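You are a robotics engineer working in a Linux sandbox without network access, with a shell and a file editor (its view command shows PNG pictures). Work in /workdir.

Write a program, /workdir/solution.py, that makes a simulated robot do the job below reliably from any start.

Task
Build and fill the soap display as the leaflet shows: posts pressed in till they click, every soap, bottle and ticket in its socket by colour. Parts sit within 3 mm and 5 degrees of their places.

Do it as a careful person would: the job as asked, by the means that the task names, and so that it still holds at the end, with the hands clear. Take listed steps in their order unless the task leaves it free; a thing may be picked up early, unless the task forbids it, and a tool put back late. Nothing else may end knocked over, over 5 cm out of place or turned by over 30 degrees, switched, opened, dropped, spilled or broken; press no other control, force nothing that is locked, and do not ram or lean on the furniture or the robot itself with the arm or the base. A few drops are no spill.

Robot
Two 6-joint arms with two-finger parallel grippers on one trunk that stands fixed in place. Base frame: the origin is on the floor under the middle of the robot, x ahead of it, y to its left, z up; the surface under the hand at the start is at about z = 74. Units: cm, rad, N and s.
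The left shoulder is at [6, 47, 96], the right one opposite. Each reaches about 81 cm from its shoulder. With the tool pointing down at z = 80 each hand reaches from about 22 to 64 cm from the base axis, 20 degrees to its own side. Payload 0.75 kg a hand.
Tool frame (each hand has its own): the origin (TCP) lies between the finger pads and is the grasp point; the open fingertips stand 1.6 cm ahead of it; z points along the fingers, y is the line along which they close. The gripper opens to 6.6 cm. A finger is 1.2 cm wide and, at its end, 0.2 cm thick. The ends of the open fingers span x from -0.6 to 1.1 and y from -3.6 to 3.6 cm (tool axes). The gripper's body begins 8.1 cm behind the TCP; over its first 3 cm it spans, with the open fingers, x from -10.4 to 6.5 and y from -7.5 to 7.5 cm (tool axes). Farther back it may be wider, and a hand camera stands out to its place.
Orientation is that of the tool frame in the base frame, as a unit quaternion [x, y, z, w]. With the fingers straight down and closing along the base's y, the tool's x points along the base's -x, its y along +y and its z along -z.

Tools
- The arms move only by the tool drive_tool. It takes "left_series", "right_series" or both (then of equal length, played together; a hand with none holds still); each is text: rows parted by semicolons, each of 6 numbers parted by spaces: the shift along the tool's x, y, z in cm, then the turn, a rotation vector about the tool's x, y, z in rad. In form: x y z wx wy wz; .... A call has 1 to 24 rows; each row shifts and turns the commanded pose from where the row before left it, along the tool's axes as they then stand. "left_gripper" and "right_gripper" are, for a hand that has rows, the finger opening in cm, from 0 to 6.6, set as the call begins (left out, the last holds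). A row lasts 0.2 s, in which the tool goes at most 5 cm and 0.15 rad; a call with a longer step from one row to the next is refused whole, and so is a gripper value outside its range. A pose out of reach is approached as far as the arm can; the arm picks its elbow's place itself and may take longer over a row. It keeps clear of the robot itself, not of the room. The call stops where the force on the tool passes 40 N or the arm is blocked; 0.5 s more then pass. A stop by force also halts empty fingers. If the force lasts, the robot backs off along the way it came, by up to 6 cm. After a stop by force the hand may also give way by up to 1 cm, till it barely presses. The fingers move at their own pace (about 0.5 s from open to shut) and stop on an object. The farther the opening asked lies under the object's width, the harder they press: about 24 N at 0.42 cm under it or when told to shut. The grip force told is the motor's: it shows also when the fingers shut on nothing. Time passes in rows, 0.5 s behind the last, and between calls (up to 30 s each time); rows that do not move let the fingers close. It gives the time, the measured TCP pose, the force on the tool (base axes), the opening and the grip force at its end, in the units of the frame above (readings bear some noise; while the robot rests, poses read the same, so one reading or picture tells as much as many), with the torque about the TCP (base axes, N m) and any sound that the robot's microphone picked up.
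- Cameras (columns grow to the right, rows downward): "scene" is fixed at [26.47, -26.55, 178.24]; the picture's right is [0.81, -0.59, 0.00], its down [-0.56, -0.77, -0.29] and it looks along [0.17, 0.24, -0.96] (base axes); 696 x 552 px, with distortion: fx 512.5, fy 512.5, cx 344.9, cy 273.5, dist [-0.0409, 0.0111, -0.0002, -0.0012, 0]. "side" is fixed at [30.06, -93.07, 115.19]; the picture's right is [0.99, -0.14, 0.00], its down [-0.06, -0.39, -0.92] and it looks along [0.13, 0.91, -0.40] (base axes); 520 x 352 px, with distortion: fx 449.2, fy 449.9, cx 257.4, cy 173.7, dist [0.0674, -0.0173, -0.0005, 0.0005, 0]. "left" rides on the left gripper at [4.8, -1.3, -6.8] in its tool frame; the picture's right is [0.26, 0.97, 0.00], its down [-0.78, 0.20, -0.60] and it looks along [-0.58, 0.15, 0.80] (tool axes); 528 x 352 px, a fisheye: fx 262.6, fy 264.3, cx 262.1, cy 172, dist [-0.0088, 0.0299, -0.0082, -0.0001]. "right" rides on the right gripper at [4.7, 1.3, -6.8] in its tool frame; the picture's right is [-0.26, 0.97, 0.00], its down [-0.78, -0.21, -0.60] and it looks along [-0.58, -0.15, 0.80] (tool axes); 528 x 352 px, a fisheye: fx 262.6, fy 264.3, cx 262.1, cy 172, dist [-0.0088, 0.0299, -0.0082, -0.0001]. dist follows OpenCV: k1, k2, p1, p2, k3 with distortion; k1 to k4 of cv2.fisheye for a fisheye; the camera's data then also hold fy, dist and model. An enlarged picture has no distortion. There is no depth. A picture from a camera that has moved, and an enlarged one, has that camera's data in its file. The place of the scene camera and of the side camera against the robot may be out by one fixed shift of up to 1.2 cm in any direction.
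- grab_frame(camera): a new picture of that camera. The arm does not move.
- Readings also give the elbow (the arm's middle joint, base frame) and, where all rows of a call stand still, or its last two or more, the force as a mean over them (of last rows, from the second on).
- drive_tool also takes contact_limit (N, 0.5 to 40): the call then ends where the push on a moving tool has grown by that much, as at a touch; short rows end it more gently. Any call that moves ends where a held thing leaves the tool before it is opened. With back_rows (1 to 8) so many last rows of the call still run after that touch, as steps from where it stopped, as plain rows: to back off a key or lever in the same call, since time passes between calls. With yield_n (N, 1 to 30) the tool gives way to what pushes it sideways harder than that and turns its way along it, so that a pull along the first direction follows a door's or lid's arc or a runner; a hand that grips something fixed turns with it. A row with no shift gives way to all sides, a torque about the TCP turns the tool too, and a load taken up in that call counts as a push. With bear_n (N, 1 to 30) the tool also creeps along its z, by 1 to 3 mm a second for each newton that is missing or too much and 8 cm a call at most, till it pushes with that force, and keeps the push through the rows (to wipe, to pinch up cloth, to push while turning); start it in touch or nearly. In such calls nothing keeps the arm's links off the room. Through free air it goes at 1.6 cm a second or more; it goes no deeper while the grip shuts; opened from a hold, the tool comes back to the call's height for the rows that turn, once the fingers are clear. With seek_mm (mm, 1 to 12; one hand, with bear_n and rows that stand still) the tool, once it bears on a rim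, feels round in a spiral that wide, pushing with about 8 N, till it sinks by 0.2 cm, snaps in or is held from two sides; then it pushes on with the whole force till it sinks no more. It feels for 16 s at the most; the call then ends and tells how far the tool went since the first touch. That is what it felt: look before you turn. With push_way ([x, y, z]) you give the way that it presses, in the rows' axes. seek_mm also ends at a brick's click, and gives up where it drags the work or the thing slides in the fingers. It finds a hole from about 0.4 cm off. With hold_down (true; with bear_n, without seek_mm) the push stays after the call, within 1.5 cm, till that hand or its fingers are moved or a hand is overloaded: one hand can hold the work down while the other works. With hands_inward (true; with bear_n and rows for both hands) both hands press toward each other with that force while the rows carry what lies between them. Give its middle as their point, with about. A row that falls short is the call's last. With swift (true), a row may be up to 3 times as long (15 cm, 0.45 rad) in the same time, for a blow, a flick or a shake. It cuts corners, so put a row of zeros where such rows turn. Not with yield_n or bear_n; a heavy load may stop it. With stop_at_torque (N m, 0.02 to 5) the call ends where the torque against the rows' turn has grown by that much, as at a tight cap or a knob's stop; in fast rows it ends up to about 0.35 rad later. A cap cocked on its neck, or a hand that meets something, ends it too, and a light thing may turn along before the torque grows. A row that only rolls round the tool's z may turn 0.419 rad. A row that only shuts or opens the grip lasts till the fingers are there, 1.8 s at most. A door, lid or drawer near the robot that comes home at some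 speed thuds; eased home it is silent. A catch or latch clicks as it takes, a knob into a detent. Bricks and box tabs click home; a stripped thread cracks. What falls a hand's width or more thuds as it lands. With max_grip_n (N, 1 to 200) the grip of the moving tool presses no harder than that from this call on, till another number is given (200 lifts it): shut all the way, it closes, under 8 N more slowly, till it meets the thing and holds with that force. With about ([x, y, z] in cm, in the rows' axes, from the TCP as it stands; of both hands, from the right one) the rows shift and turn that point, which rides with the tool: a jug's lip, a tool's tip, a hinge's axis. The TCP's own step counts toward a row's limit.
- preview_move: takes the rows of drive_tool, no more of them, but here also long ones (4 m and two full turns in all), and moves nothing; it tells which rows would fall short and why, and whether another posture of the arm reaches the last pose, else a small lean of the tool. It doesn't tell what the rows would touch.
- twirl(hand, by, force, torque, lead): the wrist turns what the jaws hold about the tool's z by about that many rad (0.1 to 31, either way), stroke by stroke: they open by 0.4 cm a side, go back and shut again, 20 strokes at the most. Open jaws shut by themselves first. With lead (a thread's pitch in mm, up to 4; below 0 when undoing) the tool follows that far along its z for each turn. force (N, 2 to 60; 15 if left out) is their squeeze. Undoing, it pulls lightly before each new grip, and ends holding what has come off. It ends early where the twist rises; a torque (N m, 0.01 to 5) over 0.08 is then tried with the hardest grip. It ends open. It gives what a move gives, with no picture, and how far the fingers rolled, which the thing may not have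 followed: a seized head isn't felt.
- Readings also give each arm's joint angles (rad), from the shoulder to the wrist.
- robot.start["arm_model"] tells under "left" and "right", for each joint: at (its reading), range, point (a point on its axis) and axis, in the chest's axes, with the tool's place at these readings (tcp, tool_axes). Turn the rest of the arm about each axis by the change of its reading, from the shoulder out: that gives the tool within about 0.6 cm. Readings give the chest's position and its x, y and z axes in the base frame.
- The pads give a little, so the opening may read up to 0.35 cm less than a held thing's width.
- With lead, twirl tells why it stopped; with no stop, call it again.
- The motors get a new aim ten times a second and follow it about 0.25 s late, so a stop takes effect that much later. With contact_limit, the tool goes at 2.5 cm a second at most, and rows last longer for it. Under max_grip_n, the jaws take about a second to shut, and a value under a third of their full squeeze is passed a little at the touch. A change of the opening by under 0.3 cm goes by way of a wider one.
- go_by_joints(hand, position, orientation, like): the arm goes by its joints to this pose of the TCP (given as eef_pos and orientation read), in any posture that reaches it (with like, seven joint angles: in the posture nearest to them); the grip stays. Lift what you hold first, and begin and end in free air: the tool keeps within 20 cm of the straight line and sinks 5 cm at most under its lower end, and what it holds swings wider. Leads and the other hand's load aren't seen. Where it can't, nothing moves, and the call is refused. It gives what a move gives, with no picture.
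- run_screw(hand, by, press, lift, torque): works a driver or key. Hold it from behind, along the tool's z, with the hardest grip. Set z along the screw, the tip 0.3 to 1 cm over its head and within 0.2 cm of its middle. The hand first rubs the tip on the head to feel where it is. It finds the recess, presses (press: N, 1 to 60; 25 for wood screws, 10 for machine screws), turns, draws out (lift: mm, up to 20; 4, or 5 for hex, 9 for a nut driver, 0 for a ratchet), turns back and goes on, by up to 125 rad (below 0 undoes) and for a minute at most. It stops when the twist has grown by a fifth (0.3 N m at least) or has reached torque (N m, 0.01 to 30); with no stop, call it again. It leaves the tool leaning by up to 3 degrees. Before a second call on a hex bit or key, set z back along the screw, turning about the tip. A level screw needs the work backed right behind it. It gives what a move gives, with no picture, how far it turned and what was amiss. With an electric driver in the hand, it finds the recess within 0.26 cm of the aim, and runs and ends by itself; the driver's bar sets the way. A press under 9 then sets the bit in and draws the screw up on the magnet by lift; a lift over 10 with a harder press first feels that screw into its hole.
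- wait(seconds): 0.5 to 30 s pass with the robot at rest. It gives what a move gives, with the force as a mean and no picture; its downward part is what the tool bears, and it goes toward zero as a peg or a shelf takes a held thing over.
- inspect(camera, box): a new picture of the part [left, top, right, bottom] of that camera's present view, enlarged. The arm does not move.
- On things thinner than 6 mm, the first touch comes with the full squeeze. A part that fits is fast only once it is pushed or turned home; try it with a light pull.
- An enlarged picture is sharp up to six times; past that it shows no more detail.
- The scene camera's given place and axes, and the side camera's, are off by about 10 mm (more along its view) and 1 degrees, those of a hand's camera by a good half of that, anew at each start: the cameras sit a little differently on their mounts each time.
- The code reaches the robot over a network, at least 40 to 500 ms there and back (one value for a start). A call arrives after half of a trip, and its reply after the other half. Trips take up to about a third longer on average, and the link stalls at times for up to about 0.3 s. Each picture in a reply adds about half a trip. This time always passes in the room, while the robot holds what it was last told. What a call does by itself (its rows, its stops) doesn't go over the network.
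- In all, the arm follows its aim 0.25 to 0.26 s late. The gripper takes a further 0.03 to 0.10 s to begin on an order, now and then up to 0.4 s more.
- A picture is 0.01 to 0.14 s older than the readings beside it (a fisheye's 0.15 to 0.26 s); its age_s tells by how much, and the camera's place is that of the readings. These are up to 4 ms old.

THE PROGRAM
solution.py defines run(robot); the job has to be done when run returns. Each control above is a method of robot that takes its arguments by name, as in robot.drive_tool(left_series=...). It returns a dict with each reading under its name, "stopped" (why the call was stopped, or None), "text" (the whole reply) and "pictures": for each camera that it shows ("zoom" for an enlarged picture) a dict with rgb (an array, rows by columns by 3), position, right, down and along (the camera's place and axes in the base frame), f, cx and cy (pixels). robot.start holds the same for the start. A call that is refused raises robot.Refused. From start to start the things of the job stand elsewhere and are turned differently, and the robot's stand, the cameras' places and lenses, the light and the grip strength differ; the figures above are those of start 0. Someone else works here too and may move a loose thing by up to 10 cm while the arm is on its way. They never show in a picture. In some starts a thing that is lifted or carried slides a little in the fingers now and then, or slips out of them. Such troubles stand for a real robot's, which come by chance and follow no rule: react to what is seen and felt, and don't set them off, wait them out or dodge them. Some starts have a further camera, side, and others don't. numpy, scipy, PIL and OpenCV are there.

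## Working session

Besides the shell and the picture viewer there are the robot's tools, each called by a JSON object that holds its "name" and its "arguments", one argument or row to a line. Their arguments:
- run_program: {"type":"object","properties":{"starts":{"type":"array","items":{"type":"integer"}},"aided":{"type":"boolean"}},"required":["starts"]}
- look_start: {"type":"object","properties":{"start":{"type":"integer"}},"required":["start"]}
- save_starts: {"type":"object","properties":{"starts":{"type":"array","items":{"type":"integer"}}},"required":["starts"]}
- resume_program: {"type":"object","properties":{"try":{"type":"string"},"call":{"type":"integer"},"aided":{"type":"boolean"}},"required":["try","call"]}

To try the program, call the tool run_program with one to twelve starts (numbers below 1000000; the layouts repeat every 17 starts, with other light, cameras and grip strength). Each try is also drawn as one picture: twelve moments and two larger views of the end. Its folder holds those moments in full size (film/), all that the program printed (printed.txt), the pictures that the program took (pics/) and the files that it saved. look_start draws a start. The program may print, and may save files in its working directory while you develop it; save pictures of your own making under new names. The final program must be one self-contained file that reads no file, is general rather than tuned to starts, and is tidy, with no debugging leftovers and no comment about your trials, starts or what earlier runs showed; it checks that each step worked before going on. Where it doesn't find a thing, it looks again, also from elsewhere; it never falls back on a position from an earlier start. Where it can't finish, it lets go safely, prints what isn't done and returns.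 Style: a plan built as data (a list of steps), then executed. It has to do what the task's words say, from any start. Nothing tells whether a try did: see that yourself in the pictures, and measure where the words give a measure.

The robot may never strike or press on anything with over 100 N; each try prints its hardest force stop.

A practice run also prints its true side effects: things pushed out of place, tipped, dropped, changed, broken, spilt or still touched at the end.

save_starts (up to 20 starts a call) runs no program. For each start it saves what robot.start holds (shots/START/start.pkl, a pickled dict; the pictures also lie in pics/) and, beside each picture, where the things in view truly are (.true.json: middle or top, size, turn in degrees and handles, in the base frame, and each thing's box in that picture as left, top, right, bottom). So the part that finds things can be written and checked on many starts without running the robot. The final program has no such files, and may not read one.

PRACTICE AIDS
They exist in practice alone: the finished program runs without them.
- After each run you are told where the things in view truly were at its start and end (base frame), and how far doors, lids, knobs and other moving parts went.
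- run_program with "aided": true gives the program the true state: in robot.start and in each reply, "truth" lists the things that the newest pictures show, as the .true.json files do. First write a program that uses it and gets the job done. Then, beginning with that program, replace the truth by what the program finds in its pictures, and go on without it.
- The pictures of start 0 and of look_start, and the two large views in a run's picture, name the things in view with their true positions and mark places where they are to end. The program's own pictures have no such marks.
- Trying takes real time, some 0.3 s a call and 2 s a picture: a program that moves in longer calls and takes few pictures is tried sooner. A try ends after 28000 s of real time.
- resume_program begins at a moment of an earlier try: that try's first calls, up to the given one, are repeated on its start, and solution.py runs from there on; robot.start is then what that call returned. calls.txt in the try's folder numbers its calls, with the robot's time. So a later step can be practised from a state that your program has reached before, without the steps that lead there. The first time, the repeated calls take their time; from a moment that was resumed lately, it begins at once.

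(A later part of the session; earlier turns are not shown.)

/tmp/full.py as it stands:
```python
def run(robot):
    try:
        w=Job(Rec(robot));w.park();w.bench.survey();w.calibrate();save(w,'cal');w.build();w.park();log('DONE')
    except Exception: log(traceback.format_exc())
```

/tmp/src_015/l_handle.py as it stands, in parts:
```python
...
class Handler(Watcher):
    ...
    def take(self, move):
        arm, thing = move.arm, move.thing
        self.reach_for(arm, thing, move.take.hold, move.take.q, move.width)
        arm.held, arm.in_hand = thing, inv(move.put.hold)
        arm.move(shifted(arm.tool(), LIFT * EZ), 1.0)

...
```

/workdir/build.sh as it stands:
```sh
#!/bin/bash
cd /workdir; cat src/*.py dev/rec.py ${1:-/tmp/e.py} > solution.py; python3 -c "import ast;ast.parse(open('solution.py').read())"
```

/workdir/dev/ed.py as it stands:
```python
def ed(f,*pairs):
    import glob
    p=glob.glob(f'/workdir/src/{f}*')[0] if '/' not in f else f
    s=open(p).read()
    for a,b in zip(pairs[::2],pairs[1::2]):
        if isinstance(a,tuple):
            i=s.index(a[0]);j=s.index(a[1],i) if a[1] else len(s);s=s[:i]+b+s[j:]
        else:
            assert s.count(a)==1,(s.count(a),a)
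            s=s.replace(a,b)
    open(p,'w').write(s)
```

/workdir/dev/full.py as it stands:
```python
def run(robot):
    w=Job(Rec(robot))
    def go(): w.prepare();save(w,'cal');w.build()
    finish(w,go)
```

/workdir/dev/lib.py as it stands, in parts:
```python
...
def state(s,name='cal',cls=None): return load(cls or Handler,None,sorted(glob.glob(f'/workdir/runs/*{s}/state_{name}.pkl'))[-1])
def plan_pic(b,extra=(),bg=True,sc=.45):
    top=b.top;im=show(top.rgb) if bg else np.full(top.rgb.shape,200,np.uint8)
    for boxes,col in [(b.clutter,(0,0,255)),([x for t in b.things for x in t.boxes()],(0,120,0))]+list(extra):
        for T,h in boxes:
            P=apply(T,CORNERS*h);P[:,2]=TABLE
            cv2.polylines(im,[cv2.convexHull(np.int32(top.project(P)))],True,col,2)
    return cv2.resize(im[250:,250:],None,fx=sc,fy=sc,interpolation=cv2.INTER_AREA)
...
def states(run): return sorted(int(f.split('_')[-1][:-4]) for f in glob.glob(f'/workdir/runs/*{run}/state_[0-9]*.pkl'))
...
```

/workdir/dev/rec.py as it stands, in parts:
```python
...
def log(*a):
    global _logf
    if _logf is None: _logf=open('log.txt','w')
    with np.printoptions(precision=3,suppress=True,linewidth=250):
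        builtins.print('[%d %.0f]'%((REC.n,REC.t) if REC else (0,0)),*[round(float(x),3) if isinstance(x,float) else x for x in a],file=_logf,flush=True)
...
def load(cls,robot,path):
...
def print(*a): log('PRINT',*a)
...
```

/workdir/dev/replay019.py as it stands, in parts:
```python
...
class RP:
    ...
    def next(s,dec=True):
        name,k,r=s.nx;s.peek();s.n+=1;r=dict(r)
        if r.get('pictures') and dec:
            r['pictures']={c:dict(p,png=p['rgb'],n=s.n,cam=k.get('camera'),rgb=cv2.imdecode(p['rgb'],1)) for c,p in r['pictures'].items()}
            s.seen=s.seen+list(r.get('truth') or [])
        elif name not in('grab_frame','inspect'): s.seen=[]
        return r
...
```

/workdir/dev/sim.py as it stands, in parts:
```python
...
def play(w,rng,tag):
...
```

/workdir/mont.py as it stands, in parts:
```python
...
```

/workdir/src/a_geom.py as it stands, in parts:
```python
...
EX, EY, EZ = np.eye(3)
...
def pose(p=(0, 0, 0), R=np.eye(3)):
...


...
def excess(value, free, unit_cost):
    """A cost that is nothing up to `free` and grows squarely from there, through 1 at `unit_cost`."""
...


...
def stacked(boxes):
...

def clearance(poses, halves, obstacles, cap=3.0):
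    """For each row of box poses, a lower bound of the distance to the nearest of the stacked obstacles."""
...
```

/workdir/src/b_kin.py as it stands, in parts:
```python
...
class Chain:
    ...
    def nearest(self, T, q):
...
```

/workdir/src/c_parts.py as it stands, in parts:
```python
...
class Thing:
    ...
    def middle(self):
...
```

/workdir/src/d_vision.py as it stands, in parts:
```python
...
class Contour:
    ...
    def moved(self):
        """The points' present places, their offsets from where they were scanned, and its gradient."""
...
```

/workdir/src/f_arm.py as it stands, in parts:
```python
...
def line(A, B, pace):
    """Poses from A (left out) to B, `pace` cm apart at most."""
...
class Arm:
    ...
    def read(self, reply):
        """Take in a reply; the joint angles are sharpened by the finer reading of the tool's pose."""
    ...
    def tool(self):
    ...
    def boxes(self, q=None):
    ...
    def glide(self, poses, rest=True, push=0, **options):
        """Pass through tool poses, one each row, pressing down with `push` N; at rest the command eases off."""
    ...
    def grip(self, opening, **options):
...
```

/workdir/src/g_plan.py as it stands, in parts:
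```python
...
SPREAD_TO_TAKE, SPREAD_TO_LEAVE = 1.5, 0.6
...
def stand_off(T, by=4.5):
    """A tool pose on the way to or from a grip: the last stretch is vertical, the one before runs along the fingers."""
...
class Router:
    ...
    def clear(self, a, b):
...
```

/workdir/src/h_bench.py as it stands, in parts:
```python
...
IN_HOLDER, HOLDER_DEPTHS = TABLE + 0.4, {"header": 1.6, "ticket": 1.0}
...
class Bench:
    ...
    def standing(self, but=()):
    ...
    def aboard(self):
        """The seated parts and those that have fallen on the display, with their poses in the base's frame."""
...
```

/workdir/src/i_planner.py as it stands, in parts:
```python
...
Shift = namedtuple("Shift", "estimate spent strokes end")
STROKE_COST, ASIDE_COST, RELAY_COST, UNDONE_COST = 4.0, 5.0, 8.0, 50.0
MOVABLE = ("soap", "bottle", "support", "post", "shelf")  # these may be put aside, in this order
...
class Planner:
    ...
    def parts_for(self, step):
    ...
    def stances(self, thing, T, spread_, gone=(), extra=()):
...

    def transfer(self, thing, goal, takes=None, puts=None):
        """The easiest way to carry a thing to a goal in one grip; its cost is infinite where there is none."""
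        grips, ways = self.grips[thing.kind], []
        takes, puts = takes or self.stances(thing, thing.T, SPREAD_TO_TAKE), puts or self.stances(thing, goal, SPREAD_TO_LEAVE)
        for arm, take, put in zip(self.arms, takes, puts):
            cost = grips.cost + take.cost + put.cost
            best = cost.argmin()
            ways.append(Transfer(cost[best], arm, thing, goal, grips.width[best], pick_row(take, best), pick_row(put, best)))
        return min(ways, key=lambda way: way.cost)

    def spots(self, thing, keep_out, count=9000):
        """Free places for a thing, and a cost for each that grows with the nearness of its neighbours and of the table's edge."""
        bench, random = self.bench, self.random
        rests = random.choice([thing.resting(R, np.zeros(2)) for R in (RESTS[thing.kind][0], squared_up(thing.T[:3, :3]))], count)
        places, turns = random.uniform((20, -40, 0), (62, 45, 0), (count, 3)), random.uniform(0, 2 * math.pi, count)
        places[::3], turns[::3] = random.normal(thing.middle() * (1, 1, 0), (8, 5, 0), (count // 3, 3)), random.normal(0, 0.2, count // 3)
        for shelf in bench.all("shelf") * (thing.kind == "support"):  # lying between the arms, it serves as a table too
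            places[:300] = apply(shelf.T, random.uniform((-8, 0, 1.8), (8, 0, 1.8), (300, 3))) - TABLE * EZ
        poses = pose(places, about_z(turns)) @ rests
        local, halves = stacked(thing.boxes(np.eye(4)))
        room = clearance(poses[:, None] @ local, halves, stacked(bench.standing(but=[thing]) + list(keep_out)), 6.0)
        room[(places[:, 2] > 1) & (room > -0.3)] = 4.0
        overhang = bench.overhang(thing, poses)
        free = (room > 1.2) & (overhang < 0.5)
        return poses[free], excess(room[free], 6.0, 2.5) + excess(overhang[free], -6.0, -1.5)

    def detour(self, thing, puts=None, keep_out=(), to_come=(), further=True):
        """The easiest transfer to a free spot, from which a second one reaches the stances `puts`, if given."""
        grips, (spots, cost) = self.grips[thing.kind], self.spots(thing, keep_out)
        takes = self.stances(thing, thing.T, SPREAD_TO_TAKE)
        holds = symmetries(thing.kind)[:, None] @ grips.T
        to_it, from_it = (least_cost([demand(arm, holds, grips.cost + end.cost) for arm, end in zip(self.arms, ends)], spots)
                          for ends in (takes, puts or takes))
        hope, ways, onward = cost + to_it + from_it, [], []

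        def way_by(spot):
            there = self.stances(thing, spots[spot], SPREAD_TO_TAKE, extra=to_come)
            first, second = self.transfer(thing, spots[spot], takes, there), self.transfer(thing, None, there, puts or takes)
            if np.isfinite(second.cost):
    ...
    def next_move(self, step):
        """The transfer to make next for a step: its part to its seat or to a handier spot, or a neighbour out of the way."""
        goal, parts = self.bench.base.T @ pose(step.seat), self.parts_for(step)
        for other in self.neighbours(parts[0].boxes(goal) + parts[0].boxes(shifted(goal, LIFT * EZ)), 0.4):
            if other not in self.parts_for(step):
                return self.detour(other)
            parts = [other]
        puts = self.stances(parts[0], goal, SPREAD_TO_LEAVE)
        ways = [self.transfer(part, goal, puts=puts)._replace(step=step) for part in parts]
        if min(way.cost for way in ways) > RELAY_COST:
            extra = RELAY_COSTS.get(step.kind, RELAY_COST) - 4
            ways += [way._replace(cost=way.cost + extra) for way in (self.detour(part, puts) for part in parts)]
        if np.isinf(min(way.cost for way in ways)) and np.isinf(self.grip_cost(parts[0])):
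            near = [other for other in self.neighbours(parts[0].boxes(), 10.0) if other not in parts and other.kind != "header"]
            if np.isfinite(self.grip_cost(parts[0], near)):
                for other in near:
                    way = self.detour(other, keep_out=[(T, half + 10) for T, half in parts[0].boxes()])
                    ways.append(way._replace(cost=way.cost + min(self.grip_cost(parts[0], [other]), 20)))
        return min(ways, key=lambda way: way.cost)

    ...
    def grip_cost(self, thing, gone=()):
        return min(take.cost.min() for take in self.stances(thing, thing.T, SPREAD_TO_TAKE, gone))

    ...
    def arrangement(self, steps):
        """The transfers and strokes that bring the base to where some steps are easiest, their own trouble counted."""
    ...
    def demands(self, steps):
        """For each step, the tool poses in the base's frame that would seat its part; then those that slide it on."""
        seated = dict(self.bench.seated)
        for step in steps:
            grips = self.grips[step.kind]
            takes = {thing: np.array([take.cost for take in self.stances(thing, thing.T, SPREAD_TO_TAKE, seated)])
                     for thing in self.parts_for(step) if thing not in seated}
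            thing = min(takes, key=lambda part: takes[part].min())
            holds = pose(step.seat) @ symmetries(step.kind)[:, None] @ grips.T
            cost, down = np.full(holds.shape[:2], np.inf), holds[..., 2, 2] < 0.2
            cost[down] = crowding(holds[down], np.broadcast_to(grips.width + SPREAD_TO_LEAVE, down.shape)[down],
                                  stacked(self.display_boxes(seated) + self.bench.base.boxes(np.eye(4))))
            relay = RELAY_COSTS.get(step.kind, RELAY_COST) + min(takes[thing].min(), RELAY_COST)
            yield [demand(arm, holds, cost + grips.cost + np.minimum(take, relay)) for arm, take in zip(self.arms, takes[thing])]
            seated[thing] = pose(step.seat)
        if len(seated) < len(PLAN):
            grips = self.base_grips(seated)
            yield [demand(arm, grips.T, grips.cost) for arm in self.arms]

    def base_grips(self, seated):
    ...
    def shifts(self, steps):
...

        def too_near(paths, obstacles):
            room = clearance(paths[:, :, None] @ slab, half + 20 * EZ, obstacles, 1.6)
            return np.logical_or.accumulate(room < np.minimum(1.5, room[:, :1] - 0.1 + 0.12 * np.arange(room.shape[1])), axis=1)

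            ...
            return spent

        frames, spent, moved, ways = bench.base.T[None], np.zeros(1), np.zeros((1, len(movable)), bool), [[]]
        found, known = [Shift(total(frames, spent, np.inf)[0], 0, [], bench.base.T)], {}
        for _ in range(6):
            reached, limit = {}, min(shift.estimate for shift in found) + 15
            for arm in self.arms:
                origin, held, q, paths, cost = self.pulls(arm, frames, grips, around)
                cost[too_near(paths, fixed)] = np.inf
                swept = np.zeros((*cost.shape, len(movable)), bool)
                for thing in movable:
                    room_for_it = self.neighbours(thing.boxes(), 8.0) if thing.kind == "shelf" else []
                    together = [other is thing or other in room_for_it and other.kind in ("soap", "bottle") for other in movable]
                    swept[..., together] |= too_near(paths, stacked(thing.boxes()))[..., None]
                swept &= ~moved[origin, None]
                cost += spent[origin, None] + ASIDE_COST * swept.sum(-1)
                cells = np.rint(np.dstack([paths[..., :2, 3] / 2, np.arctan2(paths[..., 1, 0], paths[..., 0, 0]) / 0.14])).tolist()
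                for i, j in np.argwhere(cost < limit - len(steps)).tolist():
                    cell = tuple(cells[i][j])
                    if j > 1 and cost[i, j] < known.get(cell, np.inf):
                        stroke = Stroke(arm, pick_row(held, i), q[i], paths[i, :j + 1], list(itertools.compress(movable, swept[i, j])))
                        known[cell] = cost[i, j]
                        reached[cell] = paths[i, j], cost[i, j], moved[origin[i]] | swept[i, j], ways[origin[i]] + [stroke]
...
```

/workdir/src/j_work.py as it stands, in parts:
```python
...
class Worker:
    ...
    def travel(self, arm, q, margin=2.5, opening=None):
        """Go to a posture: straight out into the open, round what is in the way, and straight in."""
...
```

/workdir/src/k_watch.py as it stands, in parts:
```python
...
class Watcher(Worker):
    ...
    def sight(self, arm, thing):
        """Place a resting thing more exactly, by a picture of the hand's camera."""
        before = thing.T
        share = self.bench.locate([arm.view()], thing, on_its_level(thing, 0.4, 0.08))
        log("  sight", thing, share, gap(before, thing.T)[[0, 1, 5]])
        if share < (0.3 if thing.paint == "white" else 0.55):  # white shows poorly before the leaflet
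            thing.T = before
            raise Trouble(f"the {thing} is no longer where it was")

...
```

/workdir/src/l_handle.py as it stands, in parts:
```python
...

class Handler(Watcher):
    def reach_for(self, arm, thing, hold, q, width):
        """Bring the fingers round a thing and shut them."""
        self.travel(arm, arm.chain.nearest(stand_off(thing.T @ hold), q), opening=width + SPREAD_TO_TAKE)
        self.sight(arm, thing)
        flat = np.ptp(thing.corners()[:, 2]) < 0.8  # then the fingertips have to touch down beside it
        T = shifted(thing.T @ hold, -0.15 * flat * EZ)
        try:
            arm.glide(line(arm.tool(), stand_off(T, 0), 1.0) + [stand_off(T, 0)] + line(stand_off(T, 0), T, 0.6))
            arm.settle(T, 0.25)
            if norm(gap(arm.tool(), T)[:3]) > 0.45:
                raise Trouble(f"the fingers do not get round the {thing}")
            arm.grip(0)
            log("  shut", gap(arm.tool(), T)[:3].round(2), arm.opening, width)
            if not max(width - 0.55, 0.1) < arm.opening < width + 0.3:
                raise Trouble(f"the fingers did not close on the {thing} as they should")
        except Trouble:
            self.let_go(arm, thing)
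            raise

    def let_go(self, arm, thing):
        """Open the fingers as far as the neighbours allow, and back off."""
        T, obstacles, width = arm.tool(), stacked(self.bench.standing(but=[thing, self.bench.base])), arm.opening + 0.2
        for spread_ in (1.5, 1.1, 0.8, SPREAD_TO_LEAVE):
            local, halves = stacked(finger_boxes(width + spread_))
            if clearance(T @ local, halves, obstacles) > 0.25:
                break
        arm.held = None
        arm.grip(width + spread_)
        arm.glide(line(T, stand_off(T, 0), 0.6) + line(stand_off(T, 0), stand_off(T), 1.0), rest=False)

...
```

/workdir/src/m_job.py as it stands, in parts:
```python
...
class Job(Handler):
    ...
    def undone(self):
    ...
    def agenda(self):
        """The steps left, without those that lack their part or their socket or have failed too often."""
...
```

```bash
cd /workdir && sleep 560; sort -t/ -k2 -n /tmp/sim2.txt
```

```text
170/0 R su ~su su sh ~po R ~so L R po po he BO SO TI (40 -4 -171) 66s
187/0 R su su sh ~po R L R po po he BO SO TI (43 -1 -169) 62s
204/0 R su su sh ~po R L R po po he BO SO TI (43 -2 -172) 62s
171/1 R su su sh R R ~po L R po po he BO ~SO ~so so TI (46 -3 -166) 94s
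188/1 R su su sh R ~po L R R po po he BO ~SO ~so so TI (44 -4 -167) 121s
205/1 su su sh ~po R R po po he BO ~SO ~so so TI (44 -4 -170) 50s
172/2 L ~su su ~su su sh ~po R ~po po po he BO SO TI (42 3 -100) 72s
206/2 L su ~su su sh ~po R ~po po po he BO SO TI (42 3 -108) 80s
173/3 R su su sh ~so ~po R R po po he BO SO TI (43 -1 -171) 58s
190/3 R su su sh R ~po po po he BO so so so so ~so so TI (49 -4 -115) 56s
174/4 R su su ~so sh R ~po po po he BO so so so ~so so so TI (41 -1 -117) 65s
208/4 R ~su su su sh ~po R po po he BO so so so ~so so so ti ti ti ti ~ti ti (38 -10 -121) 61s
175/5 R su su sh R !po po L po he BO so so ~so so so so TI (41 -6 -110) 88s
192/5 R su su sh R R po po he BO so so ~so so so so TI (39 -5 -105) 85s
209/5 R su su sh R po po he BO so so ~so so so so TI (39 -2 -103) 50s
176/6 R su su sh L R ~po po po he BO SO TI (44 -2 -114) 84s
210/6 R su su sh R L ~po po po he BO SO TI (44 -5 -118) 70s
194/7 L ~su su su sh ~po R ~po po po he BO SO TI (40 7 -105) 68s
178/8 R R su su sh ~po R po po he BO so so ~so so so so TI (39 -3 -104) 53s
179/9 ~su su ~su su sh ~po L L R L po po he BO SO TI (40 7 177) 65s
196/9 ~su su ~su su sh ~po L L L po po he BO SO TI (40 -0 177) 57s
180/10 R R su su sh ~po L R po po he BO SO TI (46 2 -169) 66s
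214/10 R su su sh ~po L R po po he BO SO TI (45 0 -168) 55s
198/11 ~so ~sh R su su sh R L ~po po po he BO ~SO so TI (44 -4 -117) 85s
199/12 L su su sh ~po L ~po L ~so R R L po po he BO SO TI (39 7 174) 96s
200/13 L su ~su su sh ~po L R L L po po he BO ~SO so TI (43 7 179) 81s
184/14 su ~su su sh R ~po po po he BO SO TI (45 -4 -116) 51s
201/14 su ~su su sh R ~po po po he BO SO TI (45 -4 -111) 57s
202/15 ~sh R su su sh ~po R R R po po he BO SO TI (45 -5 -177) 66s
186/16 su ~su su sh R po po he bo bo ~bo bo ~bo bo so so so so ~so so ti ti ti ti ~ti ti (39 -5 -111) 58s
203/16 su su sh ~so ~po R L R po po he BO SO TI (38 -1 -175) 57s
```

```bash
cd /workdir && grep -h "PRINT" runs/01[79]*/log.txt runs/02[02]*/log.txt | sed 's/.*PRINT //; s/the \(pink\|yellow\|green\|blue\|purple\|white\|orange\|wood\|teal\) [a-z]*/X/I' | cut -c1-70 | sort | uniq -c | sort -rn; grep "no longer" runs/01[79]*/log.txt runs/02[012]*/log.txt | cut -c1-130 | head -20
```

```text
     74 Taking stock, as there is no way to bring X to its seat.
     18 Taking stock, as X does not go home.
     17 X is nowhere to be seen.
     17 Taking stock, as X is no longer where it was.
     11 Taking stock, as X has slipped out of the fingers.
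      8 Taking stock, as the fingers do not get round X.
      5 Taking stock, as X has shifted too far in the fingers.
      4 Taking stock, as the left arm fell short.
      3 Taking stock, as the right arm fell short.
      2 Taking stock, as the fingers did not close on X as they should.
      2 Taking stock, as X does not seem to sit right.
      2 Backing off, as the left arm finds no free way.
      1 Taking stock, as the right arm was stopped (stopped in row 3 (right ha
      1 Taking stock, as the left arm was stopped (stopped in row 2 (left hand
      1 Taking stock, as the base is not where the hand left it.
      1 Backing off, as the right arm was stopped (stopped (right hand): the f
      1 Backing off, as the left arm was stopped (stopped (right hand): the he
runs/017_start173/log.txt:[1239 1554] PRINT Taking stock, as the white bottle is no longer where it was.
runs/017_start178/log.txt:[165 309] PRINT Taking stock, as the wood support is no longer where it was.
runs/017_start178/log.txt:[803 1178] PRINT Taking stock, as the orange bottle is no longer where it was.
runs/017_start178/log.txt:[838 1234] PRINT Taking stock, as the orange bottle is no longer where it was.
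runs/017_start179/log.txt:[1266 1372] PRINT Taking stock, as the white post is no longer where it was.
runs/017_start184/log.txt:[738 1173] PRINT Taking stock, as the wood base is no longer where it was.
runs/017_start184/log.txt:[1090 1728] PRINT Taking stock, as the wood base is no longer where it was.
runs/017_start184/log.txt:[1464 2374] PRINT Taking stock, as the wood base is no longer where it was.
runs/017_start184/log.txt:[1505 2457] PRINT Taking stock, as the wood base is no longer where it was.
runs/019_start188/log.txt:[637 828] PRINT Taking stock, as the orange bottle is no longer where it was.
runs/019_start188/log.txt:    raise Trouble(f"the {thing} is no longer where it was")
runs/019_start188/log.txt:<run_path>.Trouble: the orange bottle is no longer where it was
runs/019_start192/log.txt:[431 687] PRINT Taking stock, as the white bottle is no longer where it was.
runs/019_start192/log.txt:    raise Trouble(f"the {thing} is no longer where it was")
runs/019_start192/log.txt:<run_path>.Trouble: the white bottle is no longer where it was
runs/019_start198/log.txt:[645 906] PRINT Taking stock, as the white bottle is no longer where it was.
runs/019_start198/log.txt:    raise Trouble(f"the {thing} is no longer where it was")
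runs/019_start198/log.txt:<run_path>.Trouble: the white bottle is no longer where it was
runs/020_start194/log.txt:[729 1063] PRINT Taking stock, as the pink soap is no longer where it was.
runs/020_start194/log.txt:[1350 1824] PRINT Taking stock, as the pink soap is no longer where it was.
```

```bash
cd /workdir && python3 - <<'EOF'
import glob,re,numpy as np
S=[]
for f in sorted(glob.glob('runs/02[012]_*/log.txt')):
    for l in open(f):
        if '  sight ' in l:
            v=np.array(re.findall(r'\[([^\]]*)\]',l)[1].split(),float);h=l.split();S.append((round(np.hypot(*v[:2]),2),f[5:17:],h[0],h[3],h[4],float(h[5])))
print(len(S));print(*sorted(S)[-8:],sep='\n');print(*sorted(S,key=lambda s:s[-1])[:10],sep='\n')
EOF
sleep 500;  sort -t/ -k2 -n /tmp/sim2.txt | wc -l
```

```text
1100
(np.float64(0.41), '021_start217', '[2066', 'white', 'post', 0.907)
(np.float64(0.43), '021_start226', '[626', 'white', 'bottle', 0.744)
(np.float64(0.45), '020_start215', '[754', 'green', 'soap', 0.984)
(np.float64(0.46), '021_start222', '[882', 'purple', 'soap', 0.984)
(np.float64(0.53), '020_start206', '[390', 'white', 'post', 0.92)
(np.float64(0.57), '020_start212', '[274', 'white', 'post', 0.879)
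(np.float64(0.71), '022_start235', '[344', 'white', 'post', 0.972)
(np.float64(0.84), '020_start190', '[304', 'white', 'post', 0.98)
(np.float64(0.0), '020_start194', '[1912', 'pink', 'soap', 0.0)
(np.float64(0.0), '020_start209', '[119', 'wood', 'support', 0.0)
(np.float64(0.14), '020_start194', '[729', 'pink', 'soap', 0.026)
(np.float64(0.04), '020_start194', '[1350', 'pink', 'soap', 0.037)
(np.float64(0.19), '020_start209', '[464', 'teal', 'header', 0.529)
(np.float64(0.21), '020_start190', '[490', 'white', 'bottle', 0.6)
(np.float64(0.14), '022_start229', '[502', 'white', 'bottle', 0.612)
(np.float64(0.08), '020_start190', '[813', 'yellow', 'ticket', 0.615)
(np.float64(0.19), '020_start209', '[490', 'teal', 'header', 0.618)
(np.float64(0.28), '022_start232', '[523', 'white', 'bottle', 0.629)
38
```

```bash
cd /workdir && python3 dev/si 020_start209; dev/lr 020_start209 110 145 200 | grep -v "saved\|look"; dev/lr 020_start209 455 492 200 | grep -v "saved\|look\|seated"; python3 mont.py v/a.png 3 0.8 runs/020_start209/fit/0119_s_0.jpg runs/020_start209/fit/0464_s_0.jpg runs/020_start190/fit/0813_s_0.jpg
```

```text
#209 > su {119 wood support is no longer where it} f(0.81 38,-44,0.6 u-0.0) su ~su su sh > ~po > > ~po po po he {464 teal header is no longer where it } f(0.92 59,-33,3.9 u1.0) he bo bo bo bo so so ~so so so so ti ti ti ti2 ti []
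113 slid: to plan [.501 -.401 -.016] to felt [-.056 .017 .002] .994
113 rehearsed [47.116 -3.771] -104.915 [] 5.366 6.417
113 === carry wood support (-12.3 2.6 0 right arm 3.28 pad [.4 . 4.6] dir [-.9 . -.3]
119 sight wood support .0 [. . ]
119 PRINT Taking stock as the wood support is no longer where it was.
129 stock: lost wood support 0
137 find wood support [.81 .73 .07 .02 .78 .71] [38.5 -44.3 74.6] [.33 -.94 -.02]
137 === carry wood support (-12.3 2.6 0 right arm 4.334 pad [.4 . 4.6] dir [-.9 . -.3]
142 sight wood support .984 [-.008 .077 -.001]
145 shut [-.01 .11 .01] 5.1 5.2
456 measure [[.69 49] [.89 78] [.68 42]] ties [58 243 138] [-.1 .039 ] sd [.11 .1 .04]
456 verify white post [.03 .03 .03 . 0 .01] .772
456 === carry teal header (0 6.6 19.3 right arm .167 pad [. 0 4.8] dir [-.5 . -.9]
464 sight teal header .529 [-.122 -.146 -.002]
464 PRINT Taking stock as the teal header is no longer where it was.
475 stock: lost teal header 0
484 find teal header [.56 .87 .39 .76 .04 -.01 .01 0 .02 -.04 .92 .87 .4 .36 .55 .87 .92 .87 .9 .84] [58.7 -33.2 77.9] [-.01 . 1]
484 === carry teal header (0 6.6 19.3 right arm 1.161 pad [. 0 4.8] dir [-.5 . -.9]
490 sight teal header .618 [-.084 -.174 -.005]
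492 shut [-.04 .13 -.16] .5 .6
```

View /workdir/v/a.png

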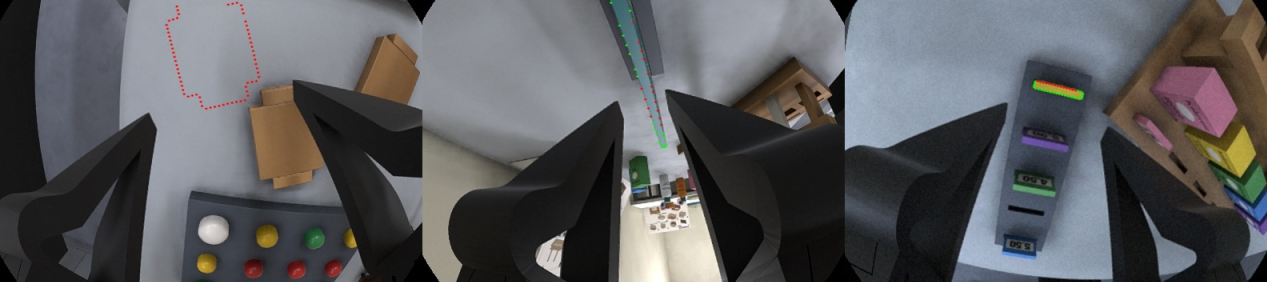

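```bash
cd /workdir && cat > /tmp/p.py <<'EOF'
exec(open('/workdir/dev/ed.py').read())
ed('k_','''        if share < (0.3 if thing.paint == "white" else 0.55):  # white shows poorly before the leaflet
''','''        faint = thing.paint == "white" or thing.kind in HOLDER_DEPTHS  # before the leaflet, or edge on
        if share < (0.33 if faint else 0.55):
''')
EOF
python3 /tmp/p.py; sleep 540; tail -n +32 /tmp/sim2.txt | sort -t/ -k2 -n; pgrep -f sim.py
```

```text
221/0 R su su sh ~po R L R po po he BO SO TI (41 -3 -176) 59s
222/1 R su su sh R R ~po R R R po po he BO ~SO ~so so TI (44 -5 -171) 199s
223/2 L su ~su su sh ~po L L ~po po po he BO SO TI (45 -1 -116) 116s
224/3 R su su sh ~so ~po L R L po po he BO SO TI (39 -0 -168) 78s
225/4 ~su su su sh R L ~po po po he BO so so so ~so so so TI (49 -3 -107) 83s
226/5 R su su sh R po po he BO so so ~so so so so TI (40 -5 -107) 73s
212/8 ~po R su su sh R !po R !po !po !po !po FAIL (43 3 -173) 480s
229/8 R R su su sh po !po !po !po FAIL (45 -6 -87) 213s
230/9 ~su su ~su su sh ~po L L R L po po he BO SO TI (38 6 174) 64s
231/10 R su su sh R ~po po po he bo bo bo ~bo bo SO TI (43 -1 -117) 73s
215/11 ~so ~sh R su su sh R ~po L R po po he BO ~SO so TI (42 0 -166) 85s
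232/11 ~so ~sh L R ~po L L L su su sh R po po he BO ~SO so TI (43 1 -171) 101s
216/12 L su su sh ~po ~po L R R ~so L po po he BO SO TI (41 4 175) 80s
234/13 L su ~su su sh ~po ~po L L R po po he BO ~SO so TI (45 -6 -174) 69s
218/14 su ~su su sh R ~po L R po po he BO SO TI (42 -1 -161) 81s
235/14 R su ~su su sh R ~po po ~po po he BO SO TI (43 -6 -121) 60s
219/15 ~sh R su su sh R R R R po po he BO SO TI (45 -3 -173) 86s
236/15 ~sh R su su sh ~po R R po po he BO SO TI (45 -4 -163) 45s
220/16 su su sh R ~po L ~so R po po he BO SO TI (42 -2 -178) 83s
12161
12163
12164
```

```bash
cd /workdir && cat > /tmp/t.py <<'EOF'
exec(open('/workdir/dev/lib.py').read())
I=[]
for tag in ('212_2','229_2'):
    w=load(Job,None,f'/tmp/sim_{tag}.pkl');b,p=w.bench,w.planner;b.top=state('start'+tag[:3],'cal',Job).bench.top
    st=w.undone()[0];print(tag,st,w.strokes.values(),p.grip_cost(b.base))
    for t in p.parts_for(st):
        T=p.stances(t,t.T,SPREAD_TO_TAKE);P=p.stances(t,b.base.T@pose(st.seat),SPREAD_TO_LEAVE)
        print(t.middle().round(),t.T[:3,2].round(1),'takes',[(np.isfinite(x.cost).sum(),x.cost.min().round(1)) for x in T],'puts',[(np.isfinite(x.cost).sum(),x.cost.min().round(1)) for x in P],'spots',len(p.spots(t,[])[0]))
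    w.setbacks.clear();t0=time.time();print(p.arrangement(w.agenda())and 'found',time.time()-t0)
    I.append(plan_pic(b,bg=True,sc=.7)[:440,:720])
cv2.imwrite('v/a.png',np.hstack(I))
EOF
python3 /tmp/t.py 2>&1 | cut -c1-200; tail -n +51 /tmp/sim2.txt
```

```text
212_2 Step(kind='post', paint='white', seat=(-8.0, 6.6, 0), into='base', depth=1.2) dict_values([1, 1, 1]) 0.24913494809687817
[ 42. -28.  75.] [ 1.  -0.1 -0. ] takes [(np.int64(0), np.float64(inf)), (np.int64(0), np.float64(inf))] puts [(np.int64(144), np.float64(0.2)), (np.int64(202), np.float64(0.0))] spots 592
[ 39. -30.  75.] [ 1.  -0.1 -0. ] takes [(np.int64(0), np.float64(inf)), (np.int64(0), np.float64(inf))] puts [(np.int64(144), np.float64(0.2)), (np.int64(202), np.float64(0.0))] spots 537
  rehearsed [42.906  2.939] -172.700241368155 [] 39.6445763270955 122.2496499343066
  rehearsed [40.81  -1.598] -166.61065385629314 ['l'] 43.285917029065075 122.59439415151792
  rehearsed [45.337  0.088] -164.051437033095 ['l'] 43.52962674929616 122.2691472055053
  rehearsed [41.087 -5.614] -165.49295981835485 ['l'] 45.66711115346825 122.76598651006118
  rehearsed [43.227 -2.023] -151.70989807873246 ['l'] 47.27346121400923 122.65730540315786
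  rehearsed [41.115 -0.352] 179.40612411725562 ['l'] 47.75218871698166 123.05570427998376
  rehearsed [43.995 -3.215] -173.41352585357575 ['l'] 48.526967670785496 122.54415309244501
  rehearsed [40.69   3.407] 172.9062638370176 ['l', 'l'] 49.261251281588144 124.5420504910807
  rehearsed [37.812 -2.556] 178.89274072276996 ['l'] 49.69802802599449 123.90736431727807
  rehearsed [46.724 -1.941] -146.4924293713677 ['l'] 50.125450078184926 123.35735557733292
  rehearsed [38.822  2.948] -173.34741994720125 ['l', 'l'] 50.20431417947399 123.8291138636567
  rehearsed [41.205 -5.484] -135.07572499617362 ['l'] 50.7040474943092 125.41084089686365
  rehearsed [46.641  3.243] 178.99629178140253 ['l'] 50.96658585942692 124.48277141999556
  rehearsed [46.479 -3.251] -160.977928145333 ['l', 'l'] 51.34993065396286 124.74084166644579
[] 85.52847480773926
229_2 Step(kind='post', paint='white', seat=(8.0, 6.6, 0), into='base', depth=1.2) dict_values([2, 0, 0]) 0.0
[ 40. -24.  75.] [ 1.  0. -0.] takes [(np.int64(0), np.float64(inf)), (np.int64(0), np.float64(inf))] puts [(np.int64(0), np.float64(inf)), (np.int64(288), np.float64(0.0))] spots 1187
  stuck white post 0
  stuck white post 0
  stuck white post 0
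  stuck white post 0
  stuck white post 0
  stuck white post 0
  stuck white post 0
  stuck white post 0
  stuck white post 0
  stuck white post 0
  stuck white post 0
  stuck white post 0
  stuck white post 0
  stuck white post 0
[] 69.94369506835938
233/12 L su su sh R po L ~so ~po L L L po he BO SO TI (40 8 169) 248s
238/0 R su su sh ~po R L R po po he BO SO TI (44 -1 -173) 90s
```

View /workdir/v/a.png

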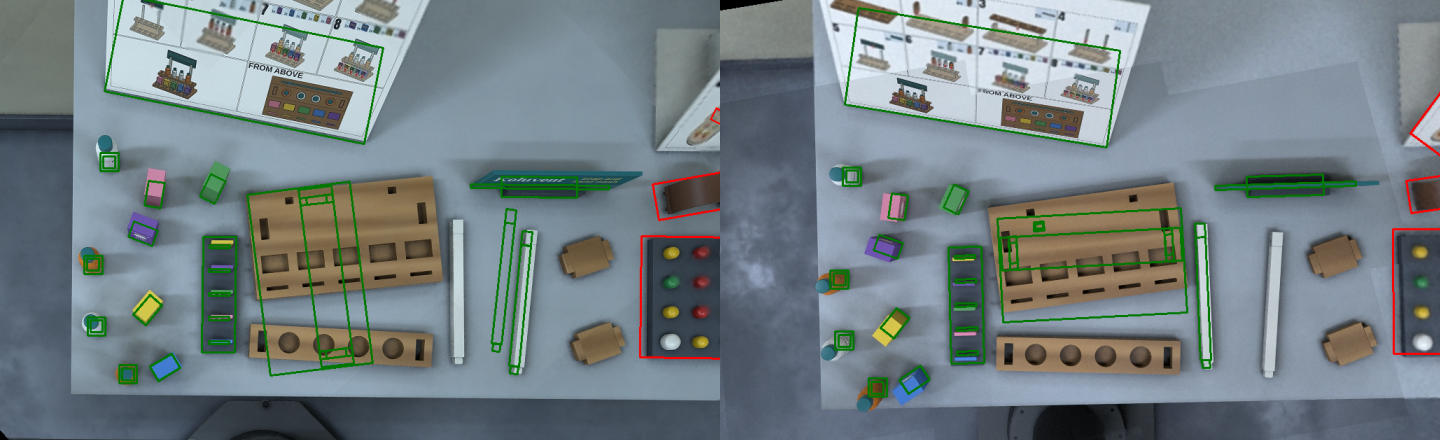

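```bash
cd /workdir && pkill -f sim.py; cat > /tmp/p.py <<'EOF'
exec(open('/workdir/dev/ed.py').read())
ed('i_','''    def transfer(self, thing, goal, takes=None, puts=None):
        """The easiest way to carry a thing to a goal in one grip; its cost is infinite where there is none."""
        grips, ways = self.grips[thing.kind], []
        takes, puts = takes or self.stances(thing, thing.T, SPREAD_TO_TAKE), puts or self.stances(thing, goal, SPREAD_TO_LEAVE)
''','''    def takes(self, thing, gone=()):
        """The stances for taking a thing from where it lies; where it is hemmed in, with the fingers barely open."""
        takes = self.stances(thing, thing.T, SPREAD_TO_TAKE, gone)
        if any(np.isfinite(take.cost).any() for take in takes):
            return takes
        return [take._replace(cost=take.cost + SQUEEZE_COST) for take in self.stances(thing, thing.T, SPREAD_TO_LEAVE, gone)]

    def transfer(self, thing, goal, takes, puts):
        """The easiest way to carry a thing to a goal in one grip; its cost is infinite where there is none."""
        grips, ways = self.grips[thing.kind], []
''',
'''        takes = self.stances(thing, thing.T, SPREAD_TO_TAKE)
        holds =''','''        takes = self.takes(thing)
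        holds =''',
'self.transfer(part, goal, puts=puts)','self.transfer(part, goal, self.takes(part), puts)',
'for take in self.stances(thing, thing.T, SPREAD_TO_TAKE, gone))','for take in self.takes(thing, gone))',
'for take in self.stances(thing, thing.T, SPREAD_TO_TAKE, seated)]','for take in self.takes(thing, seated)]',
'STROKE_COST, ASIDE_COST, RELAY_COST, UNDONE_COST = 4.0, 5.0, 8.0, 50.0','STROKE_COST, ASIDE_COST, RELAY_COST, SQUEEZE_COST, UNDONE_COST = 4.0, 5.0, 8.0, 10.0, 50.0',
'excess(room[free], 6.0, 2.5) +','excess(room[free], 6.0, 2.5) + excess(room[free], 3.2, 2.4) +',
'''        def too_near(paths, obstacles):
            room = clearance(paths[:, :, None] @ slab, half + 20 * EZ, obstacles, 1.6)
''','''        hemmed_in = [thing for thing in self.neighbours(bench.base.boxes(), 3.5) if self.grip_cost(thing) >= SQUEEZE_COST]

        def room_along(paths, obstacles):
            return clearance(paths[:, :, None] @ slab, half + 20 * EZ, obstacles, 1.6 if paths.shape[1] > 1 else 3.5)

        def too_near(room):
''','''np.eye(4))

        hemmed_in''','''np.eye(4))
        hemmed_in''',
'too_near(paths, fixed)','too_near(room_along(paths, fixed, 1.6))',
'''        def room_along(paths, obstacles):''','''        def room_along(paths, obstacles, cap):''','1.6 if paths.shape[1] > 1 else 3.5','cap',
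'''                for thing in movable:
                    room_for_it''','''                for thing, gone in zip(movable, moved[origin].T):
                    room_for_it''',
'''                    swept[..., together] |= too_near(paths, stacked(thing.boxes()))[..., None]
''','''                    met = too_near(room_along(paths, stacked(thing.boxes()), 1.6))
                    swept[..., together] |= met[..., None]
                    if thing in hemmed_in:  # the base has to draw away from it first
                        cost[met & ~gone[:, None] & (room_along(paths[:, :1], stacked(thing.boxes()), 3.5) < 3.5)] += 2 * SQUEEZE_COST
''')
ed('l_','''        self.travel(arm, arm.chain.nearest(stand_off(thing.T @ hold), q), opening=width + SPREAD_TO_TAKE)
''','''        self.travel(arm, arm.chain.nearest(stand_off(thing.T @ hold), q), opening=self.opening_round(thing, thing.T @ hold, width))
''','''class Handler(Watcher):
''','''class Handler(Watcher):
    def opening_round(self, thing, T, width):
        """How far the fingers may open round a thing, at the tool pose T, without touching its neighbours."""
        neighbours = stacked(self.bench.standing(but=[thing]))
        openings = width + np.linspace(SPREAD_TO_TAKE, SPREAD_TO_LEAVE, 4)
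        rooms = [clearance(T @ local, halves, neighbours) for local, halves in map(stacked, map(finger_boxes, openings))]
        return next(opening for opening, room in zip(openings, rooms) if room > min(0.2, max(rooms) - 0.05))

''',('''        T, obstacles, width = arm.tool()''','''        arm.glide(line(T, stand_off(T, 0), 0.6)'''),'''        T, arm.held = arm.tool(), None
        arm.grip(self.opening_round(thing, T, arm.opening + 0.2))
''','''        """Open the fingers as far as the neighbours allow, and back off."""
''','')
EOF
python3 /tmp/p.py; cat > /tmp/t.py <<'EOF'
exec(open('/workdir/dev/sim.py').read().split('def one')[0])
def one(tag):
    w=load(Job,None,f'/tmp/sim_{tag}.pkl');w.arranged_for=None;w.setbacks.clear();return play(w,np.random.default_rng(0),'x')
with Pool(2) as P: print(*P.map(one,sys.argv[1:]),sep='\n')
EOF
cp /tmp/t.py dev/resim.py; time python3 dev/resim.py 212_2 229_2; python3 dev/sim.py 2 212 229 233 222 175 232
```

```text
po12 po he BO so so ~so so so so TI (43 3 -173)
~po R po he BO so so ~so so so so TI (40 -8 -111)
212/8 ~po R su su sh R R !po po12 ~po po he BO so so ~so so so so TI (46 -3 -125) 98s
229/8 R R su su sh ~po R L R po po he BO so so ~so so so so TI (42 -2 -164) 100s
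222/1 R su su sh R R R po po he BO ~SO ~so so TI (43 -9 -119) 66s
233/12 L su su sh ~po ~po L R R R R po po he BO ~SO so TI (40 -2 -178) 99s
175/5 R su su sh R R po po he BO so so ~so so so so TI (41 -5 -108) 84s
232/11 ~so ~sh L R ~sh su su sh R ~po po po he BO ~SO so TI (41 -4 -110) 67s
real	0m28.782s
user	0m43.619s
sys	0m1.423s
```

```bash
cd /workdir; rm -rf runs/01[0-68]_*/pics runs/01[0-68]_*/fit runs/01[0-68]_*/film; head -20 dev/fake.py | cut -c1-160; tail -22 dev/fake.py | cut -c1-200
```

```text
# a kinematic stand-in that hands out recorded pictures: only for running through code paths
class Fake:
    class Refused(Exception): pass
    def __init__(s,w,run,n):
        s.w=w;s.q={a.side:a.q.copy() for a in w.arms};s.aim={a.side:a.aim.copy() for a in w.arms};s.op={a.side:a.opening for a in w.arms};s.P={};s.n=0
        f=open(glob.glob(f'/workdir/runs/*{run}')[-1]+'/calls.pkl','rb')
        for i in range(n+1):
            try: name,k,r=pickle.load(f)
            except Exception: break
            if name in('grab_frame','inspect'): s.P[name,k['camera']]=s.P[name,k['camera'],str(k.get('box'))]=r
        for o in (*w.arms,w.bench.scene): o.robot=s
    def reply(s):
        r={};s.n+=1
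        for a in s.w.arms:
            T=a.nominal.forward(s.q[a.side]);h=a.side+'_'
            r.update({h+'eef_pos':T[:3,3],h+'orientation':Rotation.from_matrix(T[:3,:3]).as_quat(),h+'joint angles':np.insert(s.q[a.side],2,0),h+'gripper_width'
        return r
    def set(s,a,q): s.q[a.side]=q+a.SAG*a.nominal.weight(q)
    def go_by_joints(s,hand,position,orientation,like):
        a=s.w.arms[hand=='right'];q=np.array(like)[JOINTS];s.aim[hand]=a.nominal.forward(q);s.set(a,q);return s.reply()
        for o in (*w.arms,w.bench.scene): o.robot=s
    def reply(s):
        r={};s.n+=1
        for a in s.w.arms:
            T=a.nominal.forward(s.q[a.side]);h=a.side+'_'
            r.update({h+'eef_pos':T[:3,3],h+'orientation':Rotation.from_matrix(T[:3,:3]).as_quat(),h+'joint angles':np.insert(s.q[a.side],2,0),h+'gripper_width':s.op[a.side],h+'ft_force':[0,0,0]})
        return r
    def set(s,a,q): s.q[a.side]=q+a.SAG*a.nominal.weight(q)
    def go_by_joints(s,hand,position,orientation,like):
        a=s.w.arms[hand=='right'];q=np.array(like)[JOINTS];s.aim[hand]=a.nominal.forward(q);s.set(a,q);return s.reply()
    def drive_tool(s,**k):
        for a in s.w.arms:
            h=a.side
            if h+'_series' not in k: continue
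            q=s.q[h]
            for row in k[h+'_series'].split(';'):
                s.aim[h]=s.aim[h]@nudged(np.eye(4),np.array(row.split(),float));q=a.nominal.nearest(s.aim[h],q)
            s.set(a,q);s.op[h]=k.get(h+'_gripper',s.op[h])
        return s.reply()
    def wait(s,seconds): return s.reply()
    def grab_frame(s,camera): return Replay.dec(None,s.P['grab_frame',camera])
    def inspect(s,camera,box): return Replay.dec(None,s.P.get(('inspect',camera,str(box))) or s.P.get(('inspect',camera)) or s.P['inspect','scene'])
```

```bash
cd /workdir && cat > /tmp/t.py <<'EOF'
exec(open('/workdir/dev/lib.py').read())
def log(*a):pass
run='022_start235'
for n in states(run):
    w=state(run,n,Job)
    if not w.agenda(): break
    m=w.planner.next_move(w.agenda()[0])
    if np.isinf(m.cost): continue
    print(m.thing.kind,round(w.opening_round(m.thing,m.thing.T@m.take.hold,m.width)-m.width,1),round(w.opening_round(m.thing,m.goal@m.put.hold,m.width)-m.width,1),end=' | ')
w=state(run,states(run)[4],Job);g=w.planner.base_grips(w.bench.aboard())
print(Counter(round(w.opening_round(w.bench.base,w.bench.base.T@T,wd)-wd,1) for T,wd,c in zip(*g) if np.isfinite(c)))
EOF
python3 /tmp/t.py; ./build.sh dev/full.py
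```

```text
support 1.5 1.5 | support 1.5 1.5 | support 1.5 1.5 | shelf 1.5 1.5 | post 1.5 1.5 | post 1.5 1.5 | post 1.5 1.5 | post 1.5 1.5 | header 1.5 1.5 | bottle 1.5 1.5 | bottle 1.5 1.5 | bottle 1.5 1.5 | bottle 1.5 0.9 | soap 1.5 1.5 | soap 1.5 0.6 | soap 1.5 0.6 | soap 1.5 0.6 | soap 1.5 0.6 | ticket 1.5 1.5 | ticket 1.5 1.5 | ticket 1.5 1.5 | ticket 1.5 1.5 | ticket 1.5 1.5 | Counter({np.float64(1.5): 38})
```

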